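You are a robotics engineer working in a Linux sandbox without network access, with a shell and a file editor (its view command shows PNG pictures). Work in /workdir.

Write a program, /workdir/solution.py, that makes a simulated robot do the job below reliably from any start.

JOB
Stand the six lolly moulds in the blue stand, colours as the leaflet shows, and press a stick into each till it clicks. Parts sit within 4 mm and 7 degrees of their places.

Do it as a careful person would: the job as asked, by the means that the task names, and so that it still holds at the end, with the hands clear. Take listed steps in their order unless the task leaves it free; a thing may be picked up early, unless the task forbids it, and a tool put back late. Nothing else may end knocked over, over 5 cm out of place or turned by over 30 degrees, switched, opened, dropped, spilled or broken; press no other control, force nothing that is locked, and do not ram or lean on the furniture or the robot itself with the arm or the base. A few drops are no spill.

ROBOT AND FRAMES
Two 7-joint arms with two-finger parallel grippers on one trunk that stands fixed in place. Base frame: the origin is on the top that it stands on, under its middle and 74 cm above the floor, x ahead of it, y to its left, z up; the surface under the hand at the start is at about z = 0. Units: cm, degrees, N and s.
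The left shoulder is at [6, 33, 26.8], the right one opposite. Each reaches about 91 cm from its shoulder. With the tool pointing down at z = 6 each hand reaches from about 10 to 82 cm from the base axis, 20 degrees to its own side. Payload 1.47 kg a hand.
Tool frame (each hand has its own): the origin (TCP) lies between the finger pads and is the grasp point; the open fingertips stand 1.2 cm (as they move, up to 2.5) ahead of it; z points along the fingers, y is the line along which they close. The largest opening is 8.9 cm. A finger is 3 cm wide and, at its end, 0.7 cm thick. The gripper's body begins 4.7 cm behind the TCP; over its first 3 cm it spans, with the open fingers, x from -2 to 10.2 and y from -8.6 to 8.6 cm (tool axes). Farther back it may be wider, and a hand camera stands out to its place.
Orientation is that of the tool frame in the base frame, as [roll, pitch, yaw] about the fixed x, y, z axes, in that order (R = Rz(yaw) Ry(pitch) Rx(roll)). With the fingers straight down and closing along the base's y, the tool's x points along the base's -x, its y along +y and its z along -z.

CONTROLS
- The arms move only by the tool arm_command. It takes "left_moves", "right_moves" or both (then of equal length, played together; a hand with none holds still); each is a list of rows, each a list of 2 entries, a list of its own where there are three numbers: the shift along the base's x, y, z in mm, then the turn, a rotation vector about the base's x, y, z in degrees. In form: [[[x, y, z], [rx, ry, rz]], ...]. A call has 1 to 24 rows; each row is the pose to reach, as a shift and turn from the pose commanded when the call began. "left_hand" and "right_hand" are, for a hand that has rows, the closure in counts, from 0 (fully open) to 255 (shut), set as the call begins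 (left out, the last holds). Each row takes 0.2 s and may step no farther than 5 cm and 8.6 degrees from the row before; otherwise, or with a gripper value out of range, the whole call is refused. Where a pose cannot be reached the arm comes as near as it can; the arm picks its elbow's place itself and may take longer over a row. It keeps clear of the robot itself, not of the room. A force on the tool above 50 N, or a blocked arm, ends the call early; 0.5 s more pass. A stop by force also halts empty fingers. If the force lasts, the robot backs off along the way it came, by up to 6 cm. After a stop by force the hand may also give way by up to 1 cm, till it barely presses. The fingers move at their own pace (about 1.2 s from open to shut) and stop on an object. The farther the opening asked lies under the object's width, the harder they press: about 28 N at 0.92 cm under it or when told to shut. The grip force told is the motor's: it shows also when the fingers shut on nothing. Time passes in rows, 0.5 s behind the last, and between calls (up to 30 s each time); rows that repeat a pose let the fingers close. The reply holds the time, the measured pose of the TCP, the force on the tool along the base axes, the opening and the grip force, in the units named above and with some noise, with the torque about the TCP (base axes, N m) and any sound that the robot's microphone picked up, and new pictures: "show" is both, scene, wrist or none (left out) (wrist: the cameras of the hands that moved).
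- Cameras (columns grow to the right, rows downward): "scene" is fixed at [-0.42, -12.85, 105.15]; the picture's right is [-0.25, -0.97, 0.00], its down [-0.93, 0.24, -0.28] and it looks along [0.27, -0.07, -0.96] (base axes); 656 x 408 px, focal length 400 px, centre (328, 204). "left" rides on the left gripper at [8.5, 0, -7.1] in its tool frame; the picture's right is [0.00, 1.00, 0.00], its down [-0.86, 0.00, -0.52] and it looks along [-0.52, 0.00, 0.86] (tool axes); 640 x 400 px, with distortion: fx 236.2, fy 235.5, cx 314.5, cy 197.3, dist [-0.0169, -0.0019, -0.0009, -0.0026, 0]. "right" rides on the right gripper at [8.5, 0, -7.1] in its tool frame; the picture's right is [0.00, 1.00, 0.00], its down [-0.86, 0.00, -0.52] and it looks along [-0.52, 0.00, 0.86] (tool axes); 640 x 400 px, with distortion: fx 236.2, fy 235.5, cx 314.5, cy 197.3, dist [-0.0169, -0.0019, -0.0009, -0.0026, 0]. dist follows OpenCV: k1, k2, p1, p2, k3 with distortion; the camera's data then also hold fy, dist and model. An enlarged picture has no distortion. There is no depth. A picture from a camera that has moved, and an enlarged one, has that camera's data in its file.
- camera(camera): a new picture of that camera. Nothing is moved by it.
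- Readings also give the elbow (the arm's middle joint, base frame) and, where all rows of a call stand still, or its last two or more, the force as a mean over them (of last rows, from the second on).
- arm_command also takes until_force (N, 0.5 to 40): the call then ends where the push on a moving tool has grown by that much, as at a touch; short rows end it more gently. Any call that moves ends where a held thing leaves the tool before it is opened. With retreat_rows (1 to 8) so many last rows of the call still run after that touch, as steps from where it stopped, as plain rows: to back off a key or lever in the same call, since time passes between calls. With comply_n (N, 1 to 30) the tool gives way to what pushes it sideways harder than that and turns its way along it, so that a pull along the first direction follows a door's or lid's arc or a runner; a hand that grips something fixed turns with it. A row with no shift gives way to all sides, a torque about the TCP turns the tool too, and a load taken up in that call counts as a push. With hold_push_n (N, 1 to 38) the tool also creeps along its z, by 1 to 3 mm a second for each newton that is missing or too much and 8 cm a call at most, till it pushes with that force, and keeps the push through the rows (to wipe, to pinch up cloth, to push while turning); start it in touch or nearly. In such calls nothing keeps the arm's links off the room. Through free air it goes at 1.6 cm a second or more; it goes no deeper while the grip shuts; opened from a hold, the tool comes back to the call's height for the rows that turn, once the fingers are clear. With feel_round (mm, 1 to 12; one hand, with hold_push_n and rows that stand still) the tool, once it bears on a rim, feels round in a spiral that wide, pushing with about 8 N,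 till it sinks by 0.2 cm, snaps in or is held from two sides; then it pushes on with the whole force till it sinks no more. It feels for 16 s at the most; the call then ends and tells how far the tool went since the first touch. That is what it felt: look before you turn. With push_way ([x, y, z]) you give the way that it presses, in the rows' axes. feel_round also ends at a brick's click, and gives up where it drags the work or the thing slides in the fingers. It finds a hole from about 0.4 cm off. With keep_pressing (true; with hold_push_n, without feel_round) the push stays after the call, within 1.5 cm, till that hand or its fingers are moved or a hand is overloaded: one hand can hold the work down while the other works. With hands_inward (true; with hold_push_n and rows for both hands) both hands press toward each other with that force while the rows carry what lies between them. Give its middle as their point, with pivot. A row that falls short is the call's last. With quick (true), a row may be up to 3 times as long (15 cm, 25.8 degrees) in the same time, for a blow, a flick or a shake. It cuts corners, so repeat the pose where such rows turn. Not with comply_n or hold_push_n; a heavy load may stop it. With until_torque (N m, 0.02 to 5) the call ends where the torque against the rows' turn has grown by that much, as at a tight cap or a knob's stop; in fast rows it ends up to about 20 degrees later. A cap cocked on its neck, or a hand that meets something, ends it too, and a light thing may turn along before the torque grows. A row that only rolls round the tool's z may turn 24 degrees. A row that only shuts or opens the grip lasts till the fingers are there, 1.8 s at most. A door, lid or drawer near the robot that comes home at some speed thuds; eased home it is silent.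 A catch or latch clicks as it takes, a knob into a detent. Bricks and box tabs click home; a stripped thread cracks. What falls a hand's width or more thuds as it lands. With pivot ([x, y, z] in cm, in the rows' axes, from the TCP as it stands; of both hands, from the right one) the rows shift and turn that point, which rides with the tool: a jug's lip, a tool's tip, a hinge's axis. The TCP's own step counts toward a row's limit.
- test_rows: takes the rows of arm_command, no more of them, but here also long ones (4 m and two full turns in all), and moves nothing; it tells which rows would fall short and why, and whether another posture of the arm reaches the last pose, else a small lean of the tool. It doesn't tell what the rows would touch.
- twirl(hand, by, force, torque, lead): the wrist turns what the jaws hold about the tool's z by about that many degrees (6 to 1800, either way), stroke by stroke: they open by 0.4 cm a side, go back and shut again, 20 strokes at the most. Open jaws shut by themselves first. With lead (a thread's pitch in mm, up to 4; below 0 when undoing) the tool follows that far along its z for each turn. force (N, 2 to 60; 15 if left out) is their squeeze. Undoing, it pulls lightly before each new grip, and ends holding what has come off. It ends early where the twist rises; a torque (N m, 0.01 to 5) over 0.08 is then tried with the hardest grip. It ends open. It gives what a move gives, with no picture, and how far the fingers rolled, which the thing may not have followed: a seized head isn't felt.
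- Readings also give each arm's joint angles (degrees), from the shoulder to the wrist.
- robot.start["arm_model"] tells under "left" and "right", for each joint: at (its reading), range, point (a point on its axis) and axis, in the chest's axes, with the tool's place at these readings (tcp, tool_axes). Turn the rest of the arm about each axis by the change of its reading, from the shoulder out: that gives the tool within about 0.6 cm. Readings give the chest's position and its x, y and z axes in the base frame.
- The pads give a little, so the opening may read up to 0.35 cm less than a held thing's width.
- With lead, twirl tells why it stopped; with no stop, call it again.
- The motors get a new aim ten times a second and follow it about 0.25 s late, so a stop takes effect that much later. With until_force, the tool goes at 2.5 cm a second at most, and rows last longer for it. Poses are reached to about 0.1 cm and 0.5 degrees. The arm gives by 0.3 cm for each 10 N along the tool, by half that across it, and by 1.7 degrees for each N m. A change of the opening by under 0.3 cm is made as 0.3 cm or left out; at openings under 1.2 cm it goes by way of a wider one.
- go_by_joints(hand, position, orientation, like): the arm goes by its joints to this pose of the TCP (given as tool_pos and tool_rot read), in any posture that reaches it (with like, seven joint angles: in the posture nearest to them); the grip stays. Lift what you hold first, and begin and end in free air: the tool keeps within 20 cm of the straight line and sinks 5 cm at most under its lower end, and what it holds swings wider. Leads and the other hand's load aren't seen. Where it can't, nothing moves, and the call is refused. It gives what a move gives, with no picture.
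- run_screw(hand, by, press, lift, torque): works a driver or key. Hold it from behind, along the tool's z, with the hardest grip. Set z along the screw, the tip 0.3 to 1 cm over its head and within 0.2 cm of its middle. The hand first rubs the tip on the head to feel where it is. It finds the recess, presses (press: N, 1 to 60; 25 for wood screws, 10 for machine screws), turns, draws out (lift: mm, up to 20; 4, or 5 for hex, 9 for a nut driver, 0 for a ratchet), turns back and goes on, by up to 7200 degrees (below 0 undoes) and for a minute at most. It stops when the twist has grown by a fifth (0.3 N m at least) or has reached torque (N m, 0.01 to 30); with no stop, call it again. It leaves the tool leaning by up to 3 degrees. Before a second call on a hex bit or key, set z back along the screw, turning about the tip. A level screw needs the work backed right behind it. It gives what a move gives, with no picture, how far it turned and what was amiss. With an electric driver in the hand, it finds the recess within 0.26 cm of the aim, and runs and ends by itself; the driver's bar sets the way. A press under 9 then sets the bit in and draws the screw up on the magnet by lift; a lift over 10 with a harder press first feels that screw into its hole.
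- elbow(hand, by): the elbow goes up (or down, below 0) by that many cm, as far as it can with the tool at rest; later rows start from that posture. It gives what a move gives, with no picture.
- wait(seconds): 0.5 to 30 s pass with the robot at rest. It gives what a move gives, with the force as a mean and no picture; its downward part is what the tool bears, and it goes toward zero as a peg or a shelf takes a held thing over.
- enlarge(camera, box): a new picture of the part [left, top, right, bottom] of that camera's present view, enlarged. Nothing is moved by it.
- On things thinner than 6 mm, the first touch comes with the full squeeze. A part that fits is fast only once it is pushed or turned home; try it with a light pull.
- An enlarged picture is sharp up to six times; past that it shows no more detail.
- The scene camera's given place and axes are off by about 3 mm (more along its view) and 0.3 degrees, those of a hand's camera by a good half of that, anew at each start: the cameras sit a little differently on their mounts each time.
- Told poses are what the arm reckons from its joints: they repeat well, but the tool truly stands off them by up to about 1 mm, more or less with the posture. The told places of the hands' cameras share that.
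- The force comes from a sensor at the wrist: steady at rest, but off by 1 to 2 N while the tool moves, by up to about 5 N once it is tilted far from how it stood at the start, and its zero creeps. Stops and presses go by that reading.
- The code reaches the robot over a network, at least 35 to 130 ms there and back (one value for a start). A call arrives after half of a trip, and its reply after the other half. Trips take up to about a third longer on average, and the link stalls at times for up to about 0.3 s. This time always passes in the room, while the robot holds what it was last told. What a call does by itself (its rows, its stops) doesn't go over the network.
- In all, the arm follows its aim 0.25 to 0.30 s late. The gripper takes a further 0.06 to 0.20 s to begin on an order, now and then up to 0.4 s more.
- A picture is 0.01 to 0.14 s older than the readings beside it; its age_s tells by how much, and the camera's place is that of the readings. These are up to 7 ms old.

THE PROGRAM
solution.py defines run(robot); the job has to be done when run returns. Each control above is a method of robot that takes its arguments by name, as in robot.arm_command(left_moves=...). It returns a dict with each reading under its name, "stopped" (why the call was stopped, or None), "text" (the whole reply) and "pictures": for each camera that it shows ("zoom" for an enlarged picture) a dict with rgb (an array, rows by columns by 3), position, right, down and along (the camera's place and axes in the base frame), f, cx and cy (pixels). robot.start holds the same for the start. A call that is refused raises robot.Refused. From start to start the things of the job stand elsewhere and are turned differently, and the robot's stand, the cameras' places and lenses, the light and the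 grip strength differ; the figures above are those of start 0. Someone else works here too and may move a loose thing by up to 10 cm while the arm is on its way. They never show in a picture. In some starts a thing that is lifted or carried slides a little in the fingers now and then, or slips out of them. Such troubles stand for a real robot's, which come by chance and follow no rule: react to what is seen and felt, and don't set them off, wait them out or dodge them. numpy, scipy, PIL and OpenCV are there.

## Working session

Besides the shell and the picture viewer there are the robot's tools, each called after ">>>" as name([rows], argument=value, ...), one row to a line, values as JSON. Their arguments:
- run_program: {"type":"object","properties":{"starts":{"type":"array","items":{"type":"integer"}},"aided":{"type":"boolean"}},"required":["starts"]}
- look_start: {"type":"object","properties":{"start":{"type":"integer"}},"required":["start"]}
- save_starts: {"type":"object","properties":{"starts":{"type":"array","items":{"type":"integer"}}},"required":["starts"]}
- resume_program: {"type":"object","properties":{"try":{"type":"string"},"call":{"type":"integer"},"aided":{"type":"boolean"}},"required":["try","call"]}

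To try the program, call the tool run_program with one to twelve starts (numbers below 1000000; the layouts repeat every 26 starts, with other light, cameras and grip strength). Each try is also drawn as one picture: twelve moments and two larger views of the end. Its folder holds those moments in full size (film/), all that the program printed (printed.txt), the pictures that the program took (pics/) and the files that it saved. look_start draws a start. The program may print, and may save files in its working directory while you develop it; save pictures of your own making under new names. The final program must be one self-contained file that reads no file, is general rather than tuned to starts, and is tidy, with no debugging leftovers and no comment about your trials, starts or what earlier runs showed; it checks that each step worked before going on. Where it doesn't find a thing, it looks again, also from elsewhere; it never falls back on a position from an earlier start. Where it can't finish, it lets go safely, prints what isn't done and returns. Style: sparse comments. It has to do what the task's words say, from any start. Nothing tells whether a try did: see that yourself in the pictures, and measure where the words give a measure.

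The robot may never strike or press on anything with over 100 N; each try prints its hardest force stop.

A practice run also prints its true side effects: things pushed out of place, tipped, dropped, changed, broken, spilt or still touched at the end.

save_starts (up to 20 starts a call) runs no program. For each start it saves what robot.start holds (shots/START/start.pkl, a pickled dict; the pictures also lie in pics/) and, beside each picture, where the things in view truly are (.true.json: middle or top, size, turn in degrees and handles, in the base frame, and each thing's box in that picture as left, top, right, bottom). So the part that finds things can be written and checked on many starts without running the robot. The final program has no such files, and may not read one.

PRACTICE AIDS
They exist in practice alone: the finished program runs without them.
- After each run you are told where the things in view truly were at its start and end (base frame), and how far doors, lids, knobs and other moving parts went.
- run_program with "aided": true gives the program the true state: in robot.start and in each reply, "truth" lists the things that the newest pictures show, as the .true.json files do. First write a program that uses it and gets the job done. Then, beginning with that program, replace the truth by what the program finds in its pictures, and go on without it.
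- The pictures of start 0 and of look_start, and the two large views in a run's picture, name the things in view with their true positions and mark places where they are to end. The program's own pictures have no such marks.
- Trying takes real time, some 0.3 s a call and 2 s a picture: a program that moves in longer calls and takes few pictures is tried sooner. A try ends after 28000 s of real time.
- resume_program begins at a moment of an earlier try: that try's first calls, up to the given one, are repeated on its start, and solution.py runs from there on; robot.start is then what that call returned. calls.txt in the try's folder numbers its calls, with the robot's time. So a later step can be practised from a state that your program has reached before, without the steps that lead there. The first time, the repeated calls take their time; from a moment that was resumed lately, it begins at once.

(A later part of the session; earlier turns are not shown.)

View /workdir/runs/036_start300/film.png

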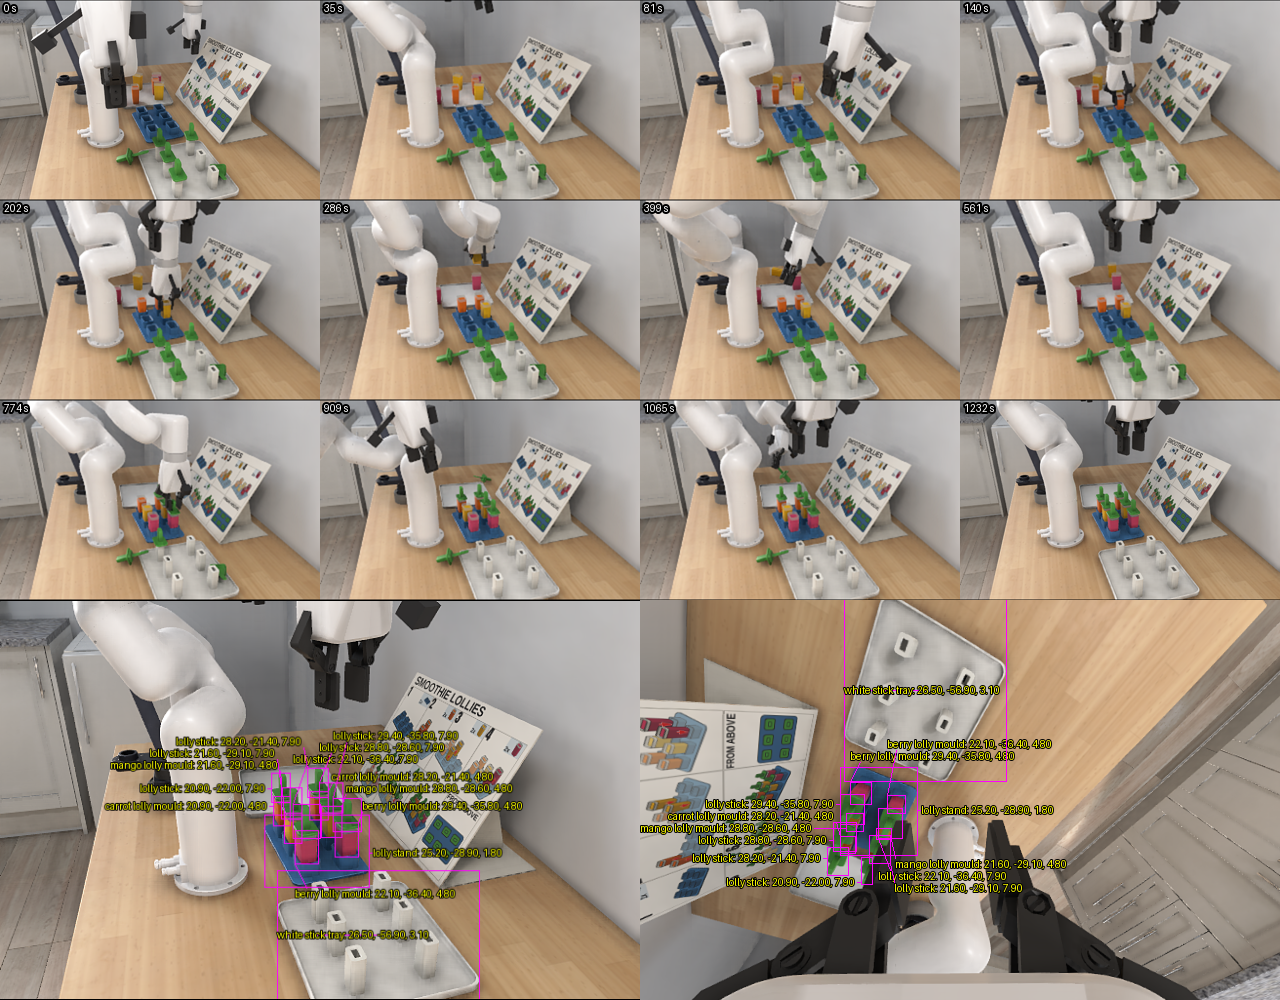

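>>> run_program(starts=[312,313,314,315,316,317,318,319,320,321,322,325])

```text
start 312: the program ran to its end; ended at 630 s after 336 calls; force stops 0; side effects: none; picture: runs/037_start312/film.png
truly, at the start (base frame, cm): lolly stand middle [27.8, -29.0, 1.8], turned -90.0 degrees; carrot lolly mould middle [32.2, -3.3, 4.5], turned -91.0 degrees; mango lolly mould middle [32.0, -10.8, 4.5], turned -91.0 degrees; berry lolly mould middle [32.3, 4.2, 4.5], turned -91.0 degrees; carrot lolly mould middle [11.7, 3.8, 4.0], turned 87.0 degrees; mango lolly mould middle [10.2, -5.4, 4.0], turned -54.0 degrees; berry lolly mould middle [21.0, 6.2, 4.5], turned -42.0 degrees; lolly stick middle [29.5, -47.9, 2.6], turned -100.0 degrees; lolly stick middle [25.9, -54.6, 2.6], turned 168.0 degrees; lolly stick middle [28.0, -64.9, 6.0], turned -102.0 degrees; lolly stick middle [11.1, -51.1, 2.1], turned -93.0 degrees; lolly stick middle [19.7, -55.6, 6.0], turned -102.0 degrees; lolly stick middle [18.2, -62.9, 6.0], turned -102.0 degrees; smoothie lollies leaflet middle [50.3, -26.3, 13.3], turned -90.0 degrees; white mould tray middle [27.2, -3.2, 0.7], turned -91.0 degrees; white stick tray middle [24.6, -56.6, 3.1], turned -102.0 degrees
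truly, at the end (base frame, cm): lolly stand middle [27.8, -29.0, 1.8], turned -90.0 degrees; carrot lolly mould middle [31.5, -21.8, 4.8], turned -90.0 degrees; mango lolly mould middle [31.4, -28.9, 4.8], turned -90.0 degrees; berry lolly mould middle [31.4, -36.2, 4.8], turned -90.0 degrees; carrot lolly mould middle [24.3, -21.8, 4.8], turned 91.0 degrees; mango lolly mould middle [24.2, -29.0, 4.8], turned -90.0 degrees; berry lolly mould middle [24.2, -36.2, 4.8], turned -90.0 degrees; lolly stick middle [24.3, -21.8, 7.9], turned 91.0 degrees; lolly stick middle [24.2, -29.0, 7.9], turned -90.0 degrees; lolly stick middle [31.5, -21.8, 7.9], turned -90.0 degrees; lolly stick middle [24.2, -36.2, 7.9], turned -89.0 degrees; lolly stick middle [31.4, -36.2, 7.9], turned -90.0 degrees; lolly stick middle [31.4, -28.9, 7.9], turned -90.0 degrees; white stick tray middle [24.6, -56.6, 3.1], turned -102.0 degrees

start 313: the program ran to its end; ended at 1014 s after 521 calls; force stops 0; side effects: none; picture: runs/037_start313/film.png
truly, at the start (base frame, cm): lolly stand middle [35.3, -30.3, 1.8], turned 28.0 degrees; carrot lolly mould middle [43.8, -1.9, 4.5], turned 92.0 degrees; mango lolly mould middle [40.4, -10.8, 4.5], turned -95.0 degrees; berry lolly mould middle [44.0, 6.1, 4.5], turned -100.0 degrees; carrot lolly mould middle [35.5, -6.8, 4.5], turned -125.0 degrees; mango lolly mould middle [37.3, 5.3, 4.5], turned -31.0 degrees; berry lolly mould middle [27.8, -3.0, 4.5], turned 42.0 degrees; lolly stick middle [42.1, -46.2, 2.6], turned -164.0 degrees; lolly stick middle [29.5, -67.0, 2.6], turned 14.0 degrees; lolly stick middle [37.5, -63.6, 2.6], turned -49.0 degrees; lolly stick middle [33.6, -48.0, 2.6], turned 45.0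 degrees; lolly stick middle [30.8, -56.5, 6.0], turned -90.0 degrees; lolly stick middle [22.7, -46.5, 2.1], turned -116.0 degrees; white mould tray middle [36.0, -2.9, 0.7], turned -95.0 degrees; smoothie lollies leaflet middle [60.9, -29.0, 13.3], turned -92.0 degrees
truly, at the end (base frame, cm): lolly stand middle [35.3, -30.3, 1.8], turned 28.0 degrees; carrot lolly mould middle [43.4, -30.2, 4.8], turned 28.0 degrees; mango lolly mould middle [33.7, -27.1, 4.8], turned -152.0 degrees; berry lolly mould middle [27.3, -30.6, 4.8], turned 28.0 degrees; carrot lolly mould middle [40.0, -23.8, 4.8], turned -152.0 degrees; mango lolly mould middle [37.1, -33.5, 4.8], turned -152.0 degrees; berry lolly mould middle [30.7, -36.9, 4.8], turned 28.0 degrees; lolly stick middle [37.1, -33.5, 7.9], turned 28.0 degrees; lolly stick middle [30.7, -36.9, 7.9], turned 28.0 degrees; lolly stick middle [33.7, -27.1, 7.9], turned -152.0 degrees; lolly stick middle [27.3, -30.6, 7.9], turned -152.0 degrees; lolly stick middle [43.4, -30.2, 7.9], turned 28.0 degrees; lolly stick middle [40.0, -23.8, 7.9], turned -151.0 degrees; white stick tray middle [35.8, -56.3, 3.1], turned -90.0 degrees
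Setback: the mould has left the hand.
Setback: the mould has left the hand.
Setback: the stick has left the hand.

start 314: the program ran to its end; ended at 696 s after 344 calls; force stops 0; side effects: none; picture: runs/037_start314/film.png
truly, at the start (base frame, cm): lolly stand middle [40.6, -20.5, 1.8], turned -144.0 degrees; carrot lolly mould middle [27.7, 2.8, 4.5], turned 139.0 degrees; mango lolly mould middle [22.1, -16.2, 4.0], turned 130.0 degrees; berry lolly mould middle [19.8, 14.7, 4.5], turned -65.0 degrees; mango lolly mould middle [9.8, 2.5, 4.5], turned 66.0 degrees; lolly stick middle [56.4, -27.0, 6.0], turned -45.0 degrees; lolly stick middle [57.7, -35.5, 2.6], turned -164.0 degrees; lolly stick middle [67.0, -37.6, 6.0], turned -45.0 degrees; lolly stick middle [41.6, -38.3, 2.1], turned -85.0 degrees; lolly stick middle [52.8, -41.3, 2.5], turned -106.0 degrees; lolly stick middle [60.0, -44.7, 6.0], turned -45.0 degrees; smoothie lollies leaflet middle [60.2, -0.9, 13.3], turned -42.0 degrees; white stick tray middle [58.2, -35.9, 3.1], turned -45.0 degrees; white mould tray middle [19.5, 4.5, 0.7], turned -45.0 degrees
truly, at the end (base frame, cm): lolly stand middle [40.6, -20.5, 1.8], turned -144.0 degrees; carrot lolly mould middle [32.8, -21.8, 4.8], turned 36.0 degrees; mango lolly mould middle [38.6, -17.6, 4.8], turned 36.0 degrees; berry lolly mould middle [48.6, -19.1, 4.8], turned -144.0 degrees; carrot lolly mould middle [36.9, -27.7, 4.8], turned 36.0 degrees; mango lolly mould middle [42.8, -23.4, 4.8], turned 36.0 degrees; berry lolly mould middle [44.4, -13.4, 4.8], turned 36.0 degrees; lolly stick middle [32.8, -21.8, 7.9], turned 36.0 degrees; lolly stick middle [48.6, -19.1, 7.9], turned 36.0 degrees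; lolly stick middle [44.4, -13.4, 7.9], turned 36.0 degrees; lolly stick middle [36.9, -27.7, 7.9], turned 36.0 degrees; lolly stick middle [42.8, -23.4, 7.9], turned -144.0 degrees; lolly stick middle [38.6, -17.6, 7.9], turned 35.0 degrees

start 315: the program ran to its end; ended at 1448 s after 740 calls; force stops 0; side effects: none; picture: runs/037_start315/film.png
truly, at the start (base frame, cm): lolly stand middle [37.4, -27.5, 1.8], turned -7.0 degrees; carrot lolly mould middle [42.5, -0.1, 4.5], turned -94.0 degrees; mango lolly mould middle [41.9, -7.6, 4.5], turned -94.0 degrees; berry lolly mould middle [43.1, 7.4, 4.5], turned -94.0 degrees; carrot lolly mould middle [20.8, -8.1, 4.0], turned -83.0 degrees; mango lolly mould middle [29.3, -6.1, 4.5], turned -126.0 degrees; berry lolly mould middle [36.8, -0.6, 4.5], turned -76.0 degrees; lolly stick middle [19.6, -53.4, 2.1], turned -41.0 degrees; lolly stick middle [34.9, -58.8, 2.6], turned 9.0 degrees; lolly stick middle [34.6, -64.0, 3.8], turned 96.0 degrees; lolly stick middle [28.4, -49.9, 6.0], turned -86.0 degrees; lolly stick middle [29.0, -57.4, 6.0], turned -86.0 degrees; lolly stick middle [34.9, -47.4, 2.6], turned -83.0 degrees; white mould tray middle [37.6, 0.3, 0.7], turned -94.0 degrees; white stick tray middle [34.0, -57.0, 3.1], turned -86.0 degrees; smoothie lollies leaflet middle [61.6, -31.7, 13.3], turned -92.0 degrees
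truly, at the end (base frame, cm): lolly stand middle [37.5, -27.5, 1.8], turned -7.0 degrees; carrot lolly mould middle [29.9, -30.2, 4.8], turned 173.0 degrees; mango lolly mould middle [38.0, -23.9, 4.8], turned -7.0 degrees; berry lolly mould middle [44.2, -31.9, 4.8], turned 173.0 degrees; carrot lolly mould middle [30.8, -23.0, 4.8], turned -7.0 degrees; mango lolly mould middle [36.9, -31.0, 4.8], turned 173.0 degrees; berry lolly mould middle [45.1, -24.9, 4.8], turned 173.0 degrees; lolly stick middle [44.2, -31.9, 7.9], turned -7.0 degrees; lolly stick middle [36.9, -31.0, 7.9], turned -7.0 degrees; lolly stick middle [29.9, -30.2, 7.9], turned 172.0 degrees; lolly stick middle [38.0, -23.9, 7.9], turned -7.0 degrees; lolly stick middle [30.8, -23.0, 7.9], turned -8.0 degrees; lolly stick middle [45.1, -24.9, 7.9], turned 173.0 degrees; white stick tray middle [34.0, -57.0, 3.1], turned -86.0 degrees
Setback: the stick did not click.
Setback: the stick did not click.
Setback: the stick did not click.
Setback: the stick did not click.
Setback: the stick has left the hand.
Setback: the stick has left the hand.

start 316: the program ran to its end; ended at 698 s after 363 calls; force stops 0; side effects: none; picture: runs/037_start316/film.png
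truly, at the start (base frame, cm): lolly stand middle [32.1, -22.5, 1.8], turned -85.0 degrees; carrot lolly mould middle [36.7, 4.1, 4.5], turned 164.0 degrees; mango lolly mould middle [39.0, -4.4, 4.5], turned -92.0 degrees; berry lolly mould middle [39.0, 10.4, 4.5], turned 156.0 degrees; mango lolly mould middle [18.1, -0.7, 4.0], turned -99.0 degrees; berry lolly mould middle [27.1, -0.1, 4.5], turned 48.0 degrees; lolly stick middle [38.5, -40.6, 2.6], turned 7.0 degrees; lolly stick middle [33.8, -48.8, 2.6], turned 179.0 degrees; lolly stick middle [36.0, -59.2, 6.0], turned -92.0 degrees; lolly stick middle [18.7, -46.7, 1.8], turned 85.0 degrees; lolly stick middle [26.3, -51.4, 6.0], turned -92.0 degrees; lolly stick middle [28.7, -56.3, 2.6], turned 168.0 degrees; smoothie lollies leaflet middle [56.6, -24.9, 13.3], turned -92.0 degrees; white mould tray middle [30.8, 3.5, 0.7], turned -90.0 degrees
truly, at the end (base frame, cm): lolly stand middle [32.1, -22.5, 1.8], turned -85.0 degrees; carrot lolly mould middle [27.9, -15.7, 4.8], turned 95.0 degrees; mango lolly mould middle [35.7, -22.2, 4.8], turned -85.0 degrees; berry lolly mould middle [36.3, -29.3, 4.8], turned 95.0 degrees; carrot lolly mould middle [35.1, -15.0, 4.8], turned 95.0 degrees; mango lolly mould middle [28.5, -22.7, 4.8], turned -85.0 degrees; berry lolly mould middle [29.2, -30.0, 4.8], turned 95.0 degrees; lolly stick middle [36.3, -29.3, 7.9], turned 95.0 degrees; lolly stick middle [27.9, -15.7, 7.9], turned 95.0 degrees; lolly stick middle [35.1, -15.0, 7.9], turned -84.0 degrees; lolly stick middle [28.5, -22.7, 7.9], turned 94.0 degrees; lolly stick middle [35.7, -22.2, 7.9], turned -86.0 degrees; lolly stick middle [29.2, -30.0, 7.9], turned 94.0 degrees; white stick tray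 middle [31.3, -51.6, 3.1], turned -92.0 degrees

start 317: the program ran to its end; ended at 689 s after 366 calls; force stops 0; side effects: none; picture: runs/037_start317/film.png
truly, at the start (base frame, cm): lolly stand middle [36.8, -28.7, 1.8], turned -90.0 degrees; carrot lolly mould middle [40.8, -1.5, 4.5], turned -90.0 degrees; mango lolly mould middle [43.6, -10.5, 4.5], turned 128.0 degrees; berry lolly mould middle [40.8, 6.0, 4.5], turned -90.0 degrees; carrot lolly mould middle [35.5, -2.3, 4.5], turned 90.0 degrees; mango lolly mould middle [28.7, 2.1, 4.5], turned -178.0 degrees; berry lolly mould middle [20.4, -0.4, 4.0], turned 103.0 degrees; lolly stick middle [37.0, -54.2, 2.6], turned -180.0 degrees; lolly stick middle [36.5, -66.2, 2.6], turned -98.0 degrees; lolly stick middle [32.5, -46.3, 2.6], turned 177.0 degrees; lolly stick middle [27.3, -49.5, 2.5], turned -141.0 degrees; lolly stick middle [28.3, -59.5, 2.6], turned -2.0 degrees; lolly stick middle [29.2, -63.9, 6.0], turned -93.0 degrees; white mould tray middle [35.8, -1.5, 0.7], turned -90.0 degrees; smoothie lollies leaflet middle [60.2, -29.2, 13.3], turned -93.0 degrees; white stick tray middle [34.6, -56.7, 3.1], turned -93.0 degrees
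truly, at the end (base frame, cm): lolly stand middle [36.8, -28.8, 1.8], turned -90.0 degrees; carrot lolly mould middle [33.2, -21.7, 4.8], turned -90.0 degrees; mango lolly mould middle [33.2, -28.8, 4.8], turned 91.0 degrees; berry lolly mould middle [40.5, -36.0, 4.8], turned -90.0 degrees; carrot lolly mould middle [40.3, -21.6, 4.8], turned 90.0 degrees; mango lolly mould middle [40.4, -28.8, 4.8], turned -90.0 degrees; berry lolly mould middle [33.2, -36.0, 4.8], turned 90.0 degrees; lolly stick middle [33.2, -28.9, 7.9], turned 91.0 degrees; lolly stick middle [40.5, -36.0, 7.9], turned -90.0 degrees; lolly stick middle [33.2, -21.7, 7.9], turned 91.0 degrees; lolly stick middle [33.2, -36.0, 7.9], turned 91.0 degrees; lolly stick middle [40.4, -28.8, 7.9], turned -89.0 degrees; lolly stick middle [40.3, -21.6, 7.9], turned -89.0 degrees; white stick tray middle [34.5, -57.0, 3.1], turned -92.0 degrees
Setback: the stick has left the hand.

start 318: the program ran to its end; ended at 682 s after 355 calls; force stops 0; side effects: none; picture: runs/037_start318/film.png
truly, at the start (base frame, cm): lolly stand middle [36.9, -30.1, 1.8], turned -91.0 degrees; carrot lolly mould middle [26.5, -18.0, 4.0], turned 90.0 degrees; mango lolly mould middle [40.3, -1.0, 4.5], turned -175.0 degrees; berry lolly mould middle [40.0, 6.8, 4.5], turned -67.0 degrees; carrot lolly mould middle [22.5, 3.3, 4.0], turned -121.0 degrees; mango lolly mould middle [32.7, -1.0, 4.5], turned 42.0 degrees; berry lolly mould middle [27.9, -7.2, 4.5], turned 179.0 degrees; lolly stick middle [41.4, -49.3, 6.0], turned -93.0 degrees; lolly stick middle [35.6, -57.6, 2.6], turned -32.0 degrees; lolly stick middle [40.7, -64.3, 6.0], turned -93.0 degrees; lolly stick middle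 [23.8, -47.8, 1.8], turned 85.0 degrees; lolly stick middle [34.1, -51.1, 2.6], turned -11.0 degrees; lolly stick middle [26.4, -62.2, 2.8], turned -83.0 degrees; white mould tray middle [35.8, -1.5, 0.7], turned -90.0 degrees; smoothie lollies leaflet middle [61.1, -25.7, 13.3], turned -89.0 degrees
truly, at the end (base frame, cm): lolly stand middle [36.9, -30.2, 1.8], turned -91.0 degrees; carrot lolly mould middle [33.4, -22.9, 4.8], turned 89.0 degrees; mango lolly mould middle [33.3, -30.2, 4.8], turned -91.0 degrees; berry lolly mould middle [40.3, -37.5, 4.8], turned -92.0 degrees; carrot lolly mould middle [40.6, -23.1, 4.8], turned -91.0 degrees; mango lolly mould middle [40.4, -30.3, 4.8], turned 89.0 degrees; berry lolly mould middle [33.1, -37.3, 4.8], turned 89.0 degrees; lolly stick middle [40.6, -23.1, 7.9], turned -90.0 degrees; lolly stick middle [33.3, -30.2, 7.9], turned 89.0 degrees; lolly stick middle [40.4, -30.3, 7.9], turned -91.0 degrees; lolly stick middle [33.4, -22.9, 7.9], turned 88.0 degrees; lolly stick middle [33.1, -37.3, 7.9], turned 89.0 degrees; lolly stick middle [40.3, -37.5, 7.9], turned 89.0 degrees; white stick tray middle [36.0, -56.5, 3.1], turned -93.0 degrees

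start 319: the program ran to its end; ended at 757 s after 374 calls; force stops 0; side effects: none; picture: runs/037_start319/film.png
truly, at the start (base frame, cm): lolly stand middle [35.1, -27.5, 1.8], turned -85.0 degrees; carrot lolly mould middle [40.8, -1.5, 4.5], turned -90.0 degrees; mango lolly mould middle [43.4, -11.6, 4.5], turned -19.0 degrees; berry lolly mould middle [40.8, 6.0, 4.5], turned -90.0 degrees; carrot lolly mould middle [20.2, -9.6, 4.0], turned -70.0 degrees; mango lolly mould middle [26.9, -4.4, 4.5], turned 102.0 degrees; berry lolly mould middle [34.2, -2.4, 4.5], turned 37.0 degrees; lolly stick middle [36.1, -48.4, 2.6], turned -24.0 degrees; lolly stick middle [33.6, -65.5, 2.6], turned 116.0 degrees; lolly stick middle [42.5, -63.3, 6.0], turned -119.0 degrees; lolly stick middle [29.2, -45.4, 2.7], turned 179.0 degrees; lolly stick middle [42.5, -45.4, 2.7], turned -176.0 degrees; white mould tray middle [35.8, -1.5, 0.7], turned -90.0 degrees; smoothie lollies leaflet middle [61.3, -23.5, 13.3], turned -88.0 degrees; white stick tray middle [35.8, -56.5, 3.1], turned -90.0 degrees
truly, at the end (base frame, cm): lolly stand middle [35.2, -27.5, 1.8], turned -85.0 degrees; carrot lolly mould middle [30.9, -20.7, 4.8], turned -85.0 degrees; mango lolly mould middle [38.7, -27.2, 4.8], turned -85.0 degrees; berry lolly mould middle [39.4, -34.4, 4.8], turned -85.0 degrees; carrot lolly mould middle [38.2, -19.9, 4.8], turned -85.0 degrees; mango lolly mould middle [31.5, -27.8, 4.8], turned 95.0 degrees; berry lolly mould middle [32.2, -35.0, 4.8], turned 95.0 degrees; lolly stick middle [31.5, -27.8, 7.9], turned 95.0 degrees; lolly stick middle [38.7, -27.2, 7.9], turned 95.0 degrees; lolly stick middle [38.2, -19.9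, 7.9], turned -85.0 degrees; lolly stick middle [30.9, -20.7, 7.9], turned 95.0 degrees; lolly stick middle [39.4, -34.4, 7.9], turned 95.0 degrees; lolly stick middle [32.2, -35.0, 7.9], turned -85.0 degrees; white stick tray middle [35.8, -56.5, 3.1], turned -90.0 degrees

start 320: the program ran to its end; ended at 745 s after 377 calls; force stops 0; side effects: none; picture: runs/037_start320/film.png
truly, at the start (base frame, cm): lolly stand middle [29.9, -29.1, 1.8], turned -94.0 degrees; carrot lolly mould middle [33.3, -1.9, 4.5], turned -75.0 degrees; mango lolly mould middle [30.8, -9.0, 4.5], turned -90.0 degrees; berry lolly mould middle [33.6, 5.1, 4.5], turned -146.0 degrees; mango lolly mould middle [10.9, 3.9, 4.0], turned 129.0 degrees; berry lolly mould middle [19.5, -7.2, 4.5], turned 175.0 degrees; lolly stick middle [33.3, -46.1, 2.7], turned -177.0 degrees; lolly stick middle [31.4, -57.5, 6.0], turned -87.0 degrees; lolly stick middle [30.2, -65.7, 6.0], turned 118.0 degrees; lolly stick middle [23.1, -48.5, 2.6], turned 88.0 degrees; lolly stick middle [11.9, -50.5, 2.1], turned 24.0 degrees; lolly stick middle [19.4, -61.5, 2.6], turned 108.0 degrees; smoothie lollies leaflet middle [50.3, -17.9, 13.3], turned -93.0 degrees; white mould tray middle [25.8, -1.5, 0.7], turned -90.0 degrees; white stick tray middle [26.4, -57.8, 3.1], turned -87.0 degrees
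truly, at the end (base frame, cm): lolly stand middle [29.9, -29.2, 1.8], turned -94.0 degrees; carrot lolly mould middle [26.9, -21.8, 4.8], turned -94.0 degrees; mango lolly mould middle [33.5, -29.5, 4.8], turned -95.0 degrees; berry lolly mould middle [33.0, -36.7, 4.8], turned -95.0 degrees; carrot lolly mould middle [34.1, -22.3, 4.8], turned 85.0 degrees; mango lolly mould middle [26.4, -28.9, 4.8], turned 86.0 degrees; berry lolly mould middle [25.8, -36.1, 4.8], turned 86.0 degrees; lolly stick middle [33.0, -36.7, 7.9], turned 86.0 degrees; lolly stick middle [34.1, -22.3, 7.9], turned -95.0 degrees; lolly stick middle [33.5, -29.5, 7.9], turned 86.0 degrees; lolly stick middle [26.4, -28.9, 7.9], turned 86.0 degrees; lolly stick middle [25.8, -36.1, 7.9], turned 86.0 degrees; lolly stick middle [26.9, -21.8, 7.9], turned 87.0 degrees; white stick tray middle [26.5, -57.7, 3.1], turned -87.0 degrees
Setback: the stick has left the hand.

start 321: the program ran to its end; ended at 666 s after 346 calls; force stops 0; side effects: none; picture: runs/037_start321/film.png
truly, at the start (base frame, cm): lolly stand middle [40.4, -29.5, 1.8], turned -94.0 degrees; carrot lolly mould middle [42.3, -3.1, 4.5], turned -93.0 degrees; mango lolly mould middle [43.9, -12.7, 4.5], turned -53.0 degrees; berry lolly mould middle [42.7, 4.4, 4.5], turned -93.0 degrees; carrot lolly mould middle [36.0, -10.0, 4.5], turned -87.0 degrees; mango lolly mould middle [34.8, -2.8, 4.5], turned -46.0 degrees; berry lolly mould middle [20.5, -10.1, 4.0], turned 0.0 degrees; lolly stick middle [39.7, -49.1, 6.0], turned -91.0 degrees; lolly stick middle [41.5, -56.0, 5.9], turned -93.0 degrees; lolly stick middle [37.0, -61.6, 2.6], turned 179.0 degrees; lolly stick middle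 [27.7, -45.0, 2.6], turned -6.0 degrees; lolly stick middle [25.8, -57.9, 2.6], turned 64.0 degrees; lolly stick middle [32.0, -65.8, 2.6], turned 109.0 degrees; white mould tray middle [37.3, -2.8, 0.7], turned -93.0 degrees; smoothie lollies leaflet middle [61.3, -28.9, 13.3], turned -91.0 degrees; white stick tray middle [34.6, -56.6, 3.1], turned -91.0 degrees
truly, at the end (base frame, cm): lolly stand middle [40.5, -29.7, 1.8], turned -94.0 degrees; carrot lolly mould middle [37.4, -22.3, 4.8], turned -94.0 degrees; mango lolly mould middle [44.0, -30.0, 4.8], turned -94.0 degrees; berry lolly mould middle [43.5, -37.2, 4.8], turned -94.0 degrees; carrot lolly mould middle [44.6, -22.8, 4.8], turned -94.0 degrees; mango lolly mould middle [36.9, -29.5, 4.8], turned -94.0 degrees; berry lolly mould middle [36.4, -36.6, 4.8], turned 86.0 degrees; lolly stick middle [44.6, -22.8, 7.9], turned -93.0 degrees; lolly stick middle [44.0, -30.0, 7.9], turned -94.0 degrees; lolly stick middle [37.4, -22.3, 7.9], turned 86.0 degrees; lolly stick middle [36.4, -36.6, 7.9], turned 86.0 degrees; lolly stick middle [43.5, -37.2, 7.9], turned 86.0 degrees; lolly stick middle [36.9, -29.5, 7.9], turned 87.0 degrees; white stick tray middle [34.5, -56.6, 3.1], turned -91.0 degrees

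start 322: the program ran to its end; ended at 620 s after 314 calls; force stops 0; side effects: none; picture: runs/037_start322/film.png
truly, at the start (base frame, cm): lolly stand middle [38.4, -28.2, 1.8], turned 92.0 degrees; carrot lolly mould middle [26.0, -17.9, 4.0], turned -24.0 degrees; mango lolly mould middle [43.0, -2.4, 4.5], turned 110.0 degrees; berry lolly mould middle [42.5, 7.2, 4.5], turned 116.0 degrees; carrot lolly mould middle [23.0, 2.8, 4.0], turned -85.0 degrees; mango lolly mould middle [33.8, -8.9, 4.5], turned -46.0 degrees; berry lolly mould middle [22.9, -9.1, 4.0], turned -97.0 degrees; lolly stick middle [36.1, -46.9, 2.6], turned -65.0 degrees; lolly stick middle [39.8, -55.6, 6.0], turned -91.0 degrees; lolly stick middle [39.6, -63.1, 6.0], turned -91.0 degrees; lolly stick middle [21.6, -44.5, 1.8], turned 61.0 degrees; lolly stick middle [29.8, -55.4, 6.0], turned -91.0 degrees; lolly stick middle [29.6, -62.9, 6.0], turned -91.0 degrees; white mould tray middle [35.8, -1.5, 0.7], turned -90.0 degrees; white stick tray middle [34.8, -55.5, 3.1], turned -91.0 degrees; smoothie lollies leaflet middle [61.1, -32.7, 13.3], turned -89.0 degrees
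truly, at the end (base frame, cm): lolly stand middle [38.5, -28.4, 1.8], turned 91.0 degrees; carrot lolly mould middle [34.7, -21.4, 4.8], turned -89.0 degrees; mango lolly mould middle [34.9, -28.5, 4.8], turned 91.0 degrees; berry lolly mould middle [42.3, -35.6, 4.8], turned 92.0 degrees; carrot lolly mould middle [41.9, -21.2, 4.8], turned -89.0 degrees; mango lolly mould middle [42.1, -28.4, 4.8], turned -89.0 degrees; berry lolly mould middle [35.0, -35.7, 4.8], turned -89.0 degrees; lolly stick middle [34.9, -28.5, 7.9], turned 91.0 degrees; lolly stick middle [41.9, -21.2, 7.9], turned -88.0 degrees; lolly stick middle [42.1, -28.4, 7.9], turned -89.0 degrees; lolly stick middle [35.0, -35.7, 7.9], turned 91.0 degrees; lolly stick middle [34.7, -21.4, 7.9], turned -89.0 degrees; lolly stick middle [42.3, -35.6, 7.9], turned -88.0 degrees; white stick tray middle [34.8, -55.5, 3.1], turned -91.0 degrees

start 325: the program ran to its end; ended at 572 s after 309 calls; force stops 0; side effects: none; picture: runs/037_start325/film.png
truly, at the start (base frame, cm): lolly stand middle [30.9, -1.5, 1.8], turned -9.0 degrees; carrot lolly mould middle [40.8, 28.5, 4.5], turned -90.0 degrees; mango lolly mould middle [40.8, 21.0, 4.5], turned -90.0 degrees; berry lolly mould middle [42.6, 35.3, 4.5], turned 110.0 degrees; carrot lolly mould middle [30.2, 29.9, 4.5], turned 163.0 degrees; mango lolly mould middle [20.4, 28.2, 4.0], turned -103.0 degrees; berry lolly mould middle [27.7, 35.8, 4.5], turned 172.0 degrees; lolly stick middle [38.7, -19.5, 6.0], turned -86.0 degrees; lolly stick middle [40.8, -31.0, 2.6], turned -118.0 degrees; lolly stick middle [35.7, -35.6, 2.6], turned 167.0 degrees; lolly stick middle [28.7, -20.2, 6.0], turned -86.0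 degrees; lolly stick middle [27.5, -27.3, 6.0], turned -118.0 degrees; lolly stick middle [29.8, -35.2, 6.0], turned -86.0 degrees; white stick tray middle [34.3, -27.4, 3.1], turned -86.0 degrees; smoothie lollies leaflet middle [61.8, 6.9, 13.3], turned -88.0 degrees; white mould tray middle [35.8, 28.5, 0.7], turned -90.0 degrees
truly, at the end (base frame, cm): lolly stand middle [30.9, -1.5, 1.8], turned -9.0 degrees; carrot lolly mould middle [24.3, 3.1, 4.8], turned 171.0 degrees; mango lolly mould middle [31.3, 2.1, 4.8], turned -9.0 degrees; berry lolly mould middle [38.5, 1.0, 4.8], turned 172.0 degrees; carrot lolly mould middle [23.2, -4.0, 4.8], turned 171.0 degrees; mango lolly mould middle [30.3, -5.1, 4.8], turned 171.0 degrees; berry lolly mould middle [37.4, -6.2, 4.8], turned 171.0 degrees; lolly stick middle [24.3, 3.1, 7.9], turned -9.0 degrees; lolly stick middle [37.4, -6.2, 7.9], turned 171.0 degrees; lolly stick middle [30.3, -5.1, 7.9], turned 171.0 degrees; lolly stick middle [31.3, 2.1, 7.9], turned -8.0 degrees; lolly stick middle [23.2, -4.0, 7.9], turned 171.0 degrees; lolly stick middle [38.5, 1.0, 7.9], turned -9.0 degrees; white mould tray middle [35.8, 28.5, 0.7], turned -90.0 degrees
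Setback: the mould no longer lies as it did.
```

```bash
cd /workdir && ls runs/037_start315 && wc -l runs/037_start315/calls.txt && grep -n -i "snap\|click\|heard" runs/037_start315/calls.txt | cut -c1-260 | head -30; sed -n 1,5p runs/037_start315/calls.txt | cut -c1-400
```

```text
calls.txt
film
film.png
pics
printed.txt
solution.py
740 runs/037_start315/calls.txt
1 2.6 s arm_command
2 4.7 s arm_command
3 4.9 s test_rows
4 9.7 s arm_command
5 11.9 s arm_command
```

View /workdir/runs/037_start315/film.png

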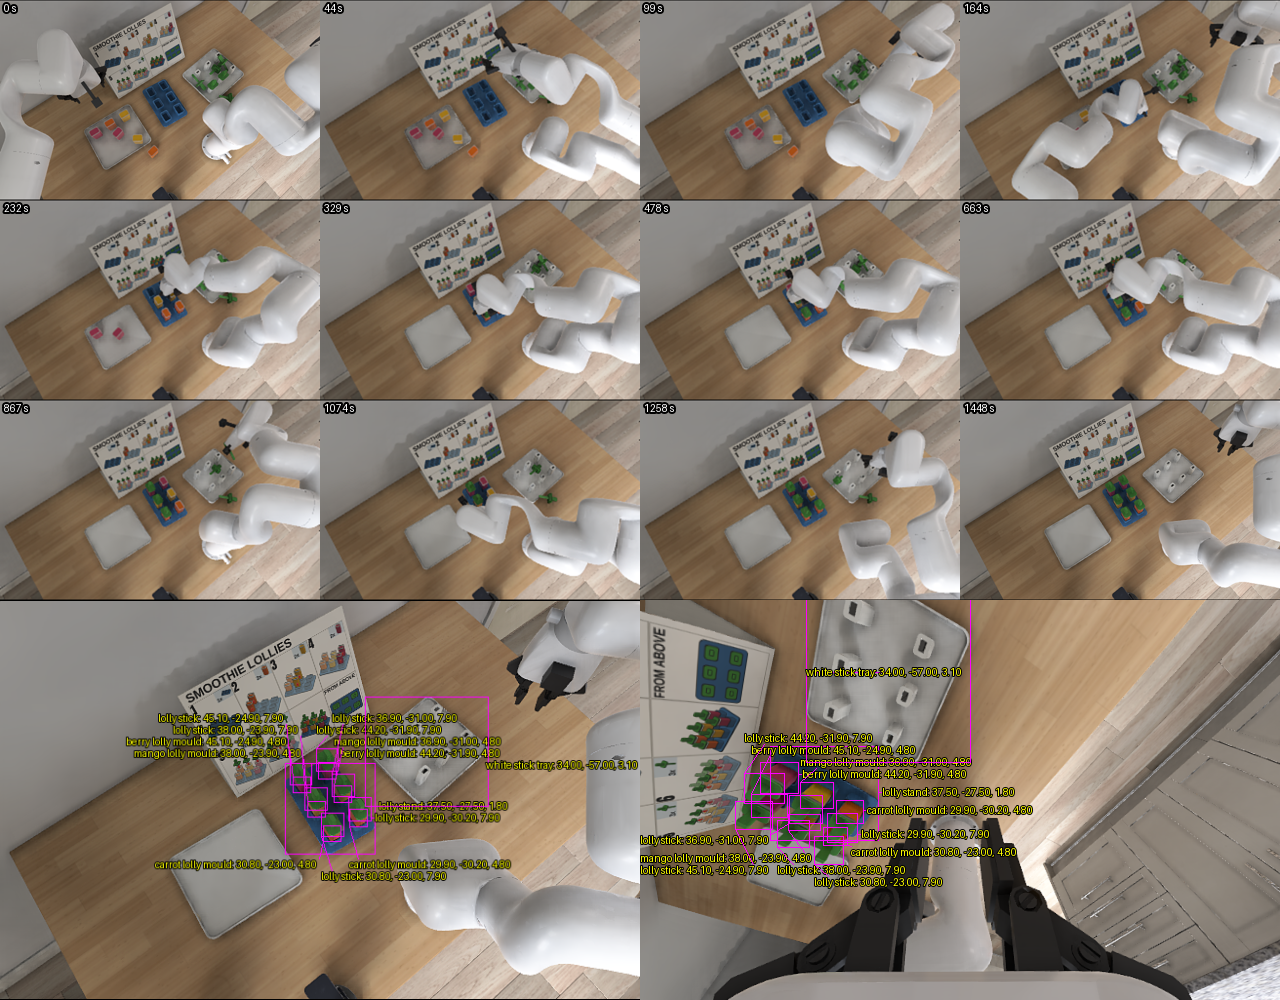

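```bash
cd /workdir && ./build.sh && cat dev/debug.py | cut -c1-260
```

```text
1904 solution.py


# ---- development logging
import pickle as _pk, time as _tm, traceback as _tb
np.set_printoptions(precision=2, suppress=True, linewidth=200)

_LOG, _M = [], []
def _f(m): return '(%.2f %.2f %.2f y%.0f t%.1f)' % (*m[:3, 3], heading(m[:3, 0]), tilt(m))
def _wrap(owner, name, after):
    get, put = (owner.get, owner.__setitem__) if isinstance(owner, dict) else (lambda n: getattr(owner, n), lambda n, v: setattr(owner, n, v))
    fn = get(name)
    def w(*a, **k):
        r = fn(*a, **k); after(r, *a, **k); return r
    put(name, w)
class _Spy:
    def __init__(s, r): s.r, s.n, s.start, s.Refused, s.truth, s.pics = r, 0, r.start, r.Refused, [], 0
    def __getattr__(s, name):
        def call(**k):
            if s.n > 1400: raise RuntimeError('too many calls')
            r = getattr(s.r, name)(**k); s.n += 1
            if name == 'enlarge': s.truth = r.get('truth', []); s.pics += 1
            if name == 'test_rows' and 'short' in r['text']: print('   #%d' % s.n, re.sub(r'(, \d+)+ ', '.. ', r['text'])[:130]); _M.append('#%d %s %s' % (s.n, r['text'], np.array(list(k.values())[0]).round().tolist()))
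            if name == 'go_by_joints': h = k['hand']; _M.append('#%d elbow %s %s j%s like %s from %s clock %s %s' % (s.n, h, r[h + '_tool_pos'], [round(a) for a in r[h + '_joint angles']], np.round(k['like']), np.round(k['position'], 2), r['clock'], r['stopped
            if name == 'arm_command':
                h = 'left' if 'left_moves' in k else 'right'
                _M.append('#%d %s %d %s %s j%s el%s w%s F%s' % (s.n, h, len(k[h + '_moves']), r[h + '_tool_pos'], r[h + '_tool_rot'], [round(a) for a in r[h + '_joint angles']], [round(a) for a in r[h + '_elbow']], r[h + '_width'], r[h + '_contact_force']))
                heard = [l for l in r['text'].splitlines() if l.startswith('heard')]
                if r['stopped'] or heard: print("   #%d" % s.n, h, "uf", k.get("until_force"), re.sub(r"stopped in |\(.*?\)|the force on the tool changed.*|the commanded.*", "", str(r["stopped"]))[:60], heard, r[h + '_tool_pos'], r[h + '_contact_force'], 'w', 
            return r
        return call
def _true(part):
    c = apply(part.pose, (0, 0, -.85) if isinstance(part, Stick) else (0, 0, 4))
    T = [t for t in _S.truth if t['name'].endswith('lolly ' + part.name)]
    if not T: return ''
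    t = min(T, key=lambda t: norm(c - t['centre'])); return 'err %s t%.1f' % (c - t['centre'], tilt(part.pose) - t['tilt'])
def _look(v, arm, *a):
    _LOG.append(dict(n=_S.n, pic=dict(rgb=np.uint8(np.minimum(v.rgb, 255)), f=v.focal, cx=v.centre[0] + .5, cy=v.centre[1] + .5, position=v.eye, right=v.axes[:, 0], down=v.axes[:, 1], along=v.axes[:, 2]),
                     tool=v.tool, width=arm.width, hand=arm.name, truth=_S.truth, things=[(type(t).__name__, t.pose.copy()) for t in _J.scene.things()],
                     arms=[(a.tool, a.width, a.part and type(a.part).__name__, a.in_hand) for a in _J.arms]))
_wrap(Arm, 'look', _look)
_Q = []
_wrap(globals(), 'refine', lambda r, t, *a, **k: _Q.append('%s%.2f' % (type(t).__name__[:2], r)))
def _q():
    s = ' '.join(_Q[-6:]); _Q.clear(); return s
_wrap(Scene, 'find_parts', lambda r, s, kind, v, area: (_Q.clear(), print('#%d found' % _S.n, kind.name, area, *['\n     %s s%.1f q%.2f %s' % (_f(p.pose), p.support, p.agreement, p.shade or '') for p in s.loose[kind]])))
_wrap(Scene, 'follow_part', lambda r, s, p, v: print('#%d follow' % _S.n, p.name, r, _f(p.pose), _true(p), 'sup %.1f left %.1f' % (s.evidence(type(p), [v], p).support(p), s.evidence(type(p), [v]).left_over(Region(p.middle, 11, 7))), _q()))
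_wrap(Scene, 'follow_stand', lambda r, s, *a: print('#%d stand' % _S.n, r, _f(s.stand.pose), _q()))
_wrap(Job, 'fit_held', lambda r, j, arm, *a: print('#%d held' % _S.n, arm.name, arm.grasp.site, 'd', (arm.in_hand @ arm.grasp.settled)[:3, 3], Rotation.from_matrix((arm.in_hand @ arm.grasp.settled)[:3, :3]).as_rotvec(degrees=True).round(1), _true(arm.part), le
_wrap(Job, 'close_on', lambda r, j, arm, p, g, b: print('#%d closed' % _S.n, arm.name, g.site, g.width, 'open %.1f' % g.opening, 'cost %.2f' % g.cost, 'room %.2f' % j.room(p, g, j.obstacles(p)), 'w', arm.width, _f(arm.tool), 'j', arm.joints.astype(int).tolist(
_wrap(Job, 'aim_at', lambda r, j, arm, k: print('#%d aim' % _S.n, k, _f(r), _q()))
_wrap(Job, 'do_step', lambda r, j, kind, k: print('#%d ======== done' % _S.n, kind.name, k, k in j.scene.done[kind], 'clock', j.arms[0].readings['clock']))
_wrap(Scene, 'seen_in_seat', lambda r, s, kind, k, *a: print('#%d seat' % _S.n, kind.name, k, r and (inv(s.seat(kind, k)) @ r.pose)[:3, 3], r and _true(r), _q()))
_wrap(Arm, 'calibrate', lambda r, a, v: print('calibration', a.name, *a.calibration))
_wrap(Scene, 'unseat', lambda r, s, k, f: print('#%d UNSEAT' % _S.n, k))
_wrap(Job, 'put_down', lambda r, j, a: print('#%d PUT' % _S.n, _f(a.tool)))
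_init = Job.__init__
def _i(j, robot):
    global _J; _J = j; _init(j, robot)
Job.__init__ = _i
_run = run
def run(robot):
    global _S; _S = _Spy(robot); t = _tm.process_time()
    import io, contextlib
    out = io.StringIO()
    with contextlib.redirect_stdout(out):
        try: _run(_S)
        except Exception: print('CRASH', _tb.format_exc())
    open('log.txt', 'w').write(out.getvalue()); open('moves.txt', 'w').write('\n'.join(_M))
    print(*[l[:70] for l in out.getvalue().splitlines() if l.startswith(('Setb', 'A stick', 'Not', 'CRASH'))][:6], 'cpu %.0f pics %d' % (_tm.process_time() - t, _S.pics), sep='\n')
    for l in _LOG: l['pic']['rgb'] = cv2.imencode('.jpg', l['pic']['rgb'][..., ::-1], [cv2.IMWRITE_JPEG_QUALITY, 98, cv2.IMWRITE_JPEG_SAMPLING_FACTOR, cv2.IMWRITE_JPEG_SAMPLING_FACTOR_444])[1]
    _pk.dump(_LOG, open('log.pkl', 'wb'))
```

>>> run_program(starts=[315], aided=true)

```text
start 315: the program ran to its end; ended at 1016 s after 517 calls; force stops 0; side effects: none; picture: runs/038_start315/film.png
truly, at the start (base frame, cm): lolly stand middle [37.4, -27.5, 1.8], turned -7.0 degrees; carrot lolly mould middle [42.5, -0.1, 4.5], turned -94.0 degrees; mango lolly mould middle [41.9, -7.6, 4.5], turned -94.0 degrees; berry lolly mould middle [43.1, 7.4, 4.5], turned -94.0 degrees; carrot lolly mould middle [20.8, -8.1, 4.0], turned -83.0 degrees; mango lolly mould middle [29.3, -6.1, 4.5], turned -126.0 degrees; berry lolly mould middle [36.8, -0.6, 4.5], turned -76.0 degrees; lolly stick middle [19.6, -53.4, 2.1], turned -41.0 degrees; lolly stick middle [34.9, -58.8, 2.6], turned 9.0 degrees; lolly stick middle [34.6, -64.0, 3.8], turned 96.0 degrees; lolly stick middle [28.4, -49.9, 6.0], turned -86.0 degrees; lolly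 stick middle [29.0, -57.4, 6.0], turned -86.0 degrees; lolly stick middle [34.9, -47.4, 2.6], turned -83.0 degrees; white mould tray middle [37.6, 0.3, 0.7], turned -94.0 degrees; white stick tray middle [34.0, -57.0, 3.1], turned -86.0 degrees; smoothie lollies leaflet middle [61.6, -31.7, 13.3], turned -92.0 degrees
truly, at the end (base frame, cm): lolly stand middle [37.4, -27.6, 1.8], turned -7.0 degrees; carrot lolly mould middle [29.9, -30.3, 4.8], turned 173.0 degrees; mango lolly mould middle [37.0, -31.1, 4.8], turned 173.0 degrees; berry lolly mould middle [44.1, -32.1, 4.8], turned 173.0 degrees; carrot lolly mould middle [30.7, -23.1, 4.8], turned -7.0 degrees; mango lolly mould middle [37.9, -24.0, 4.8], turned -7.0 degrees; berry lolly mould middle [45.0, -24.8, 4.8], turned 174.0 degrees; lolly stick middle [44.1, -32.1, 7.9], turned -7.0 degrees; lolly stick middle [37.0, -31.1, 7.9], turned -7.0 degrees; lolly stick middle [29.9, -30.3, 7.9], turned -6.0 degrees; lolly stick middle [37.9, -24.0, 7.9], turned -8.0 degrees; lolly stick middle [30.7, -23.1, 7.9], turned -8.0 degrees; lolly stick middle [45.0, -24.8, 7.9], turned -6.0 degrees; white stick tray middle [34.1, -57.0, 3.1], turned -86.0 degrees
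Setback: the stick did not click.
Setback: the stick did not click.
Setback: the stick has left the hand.
cpu 112 pics 88
```

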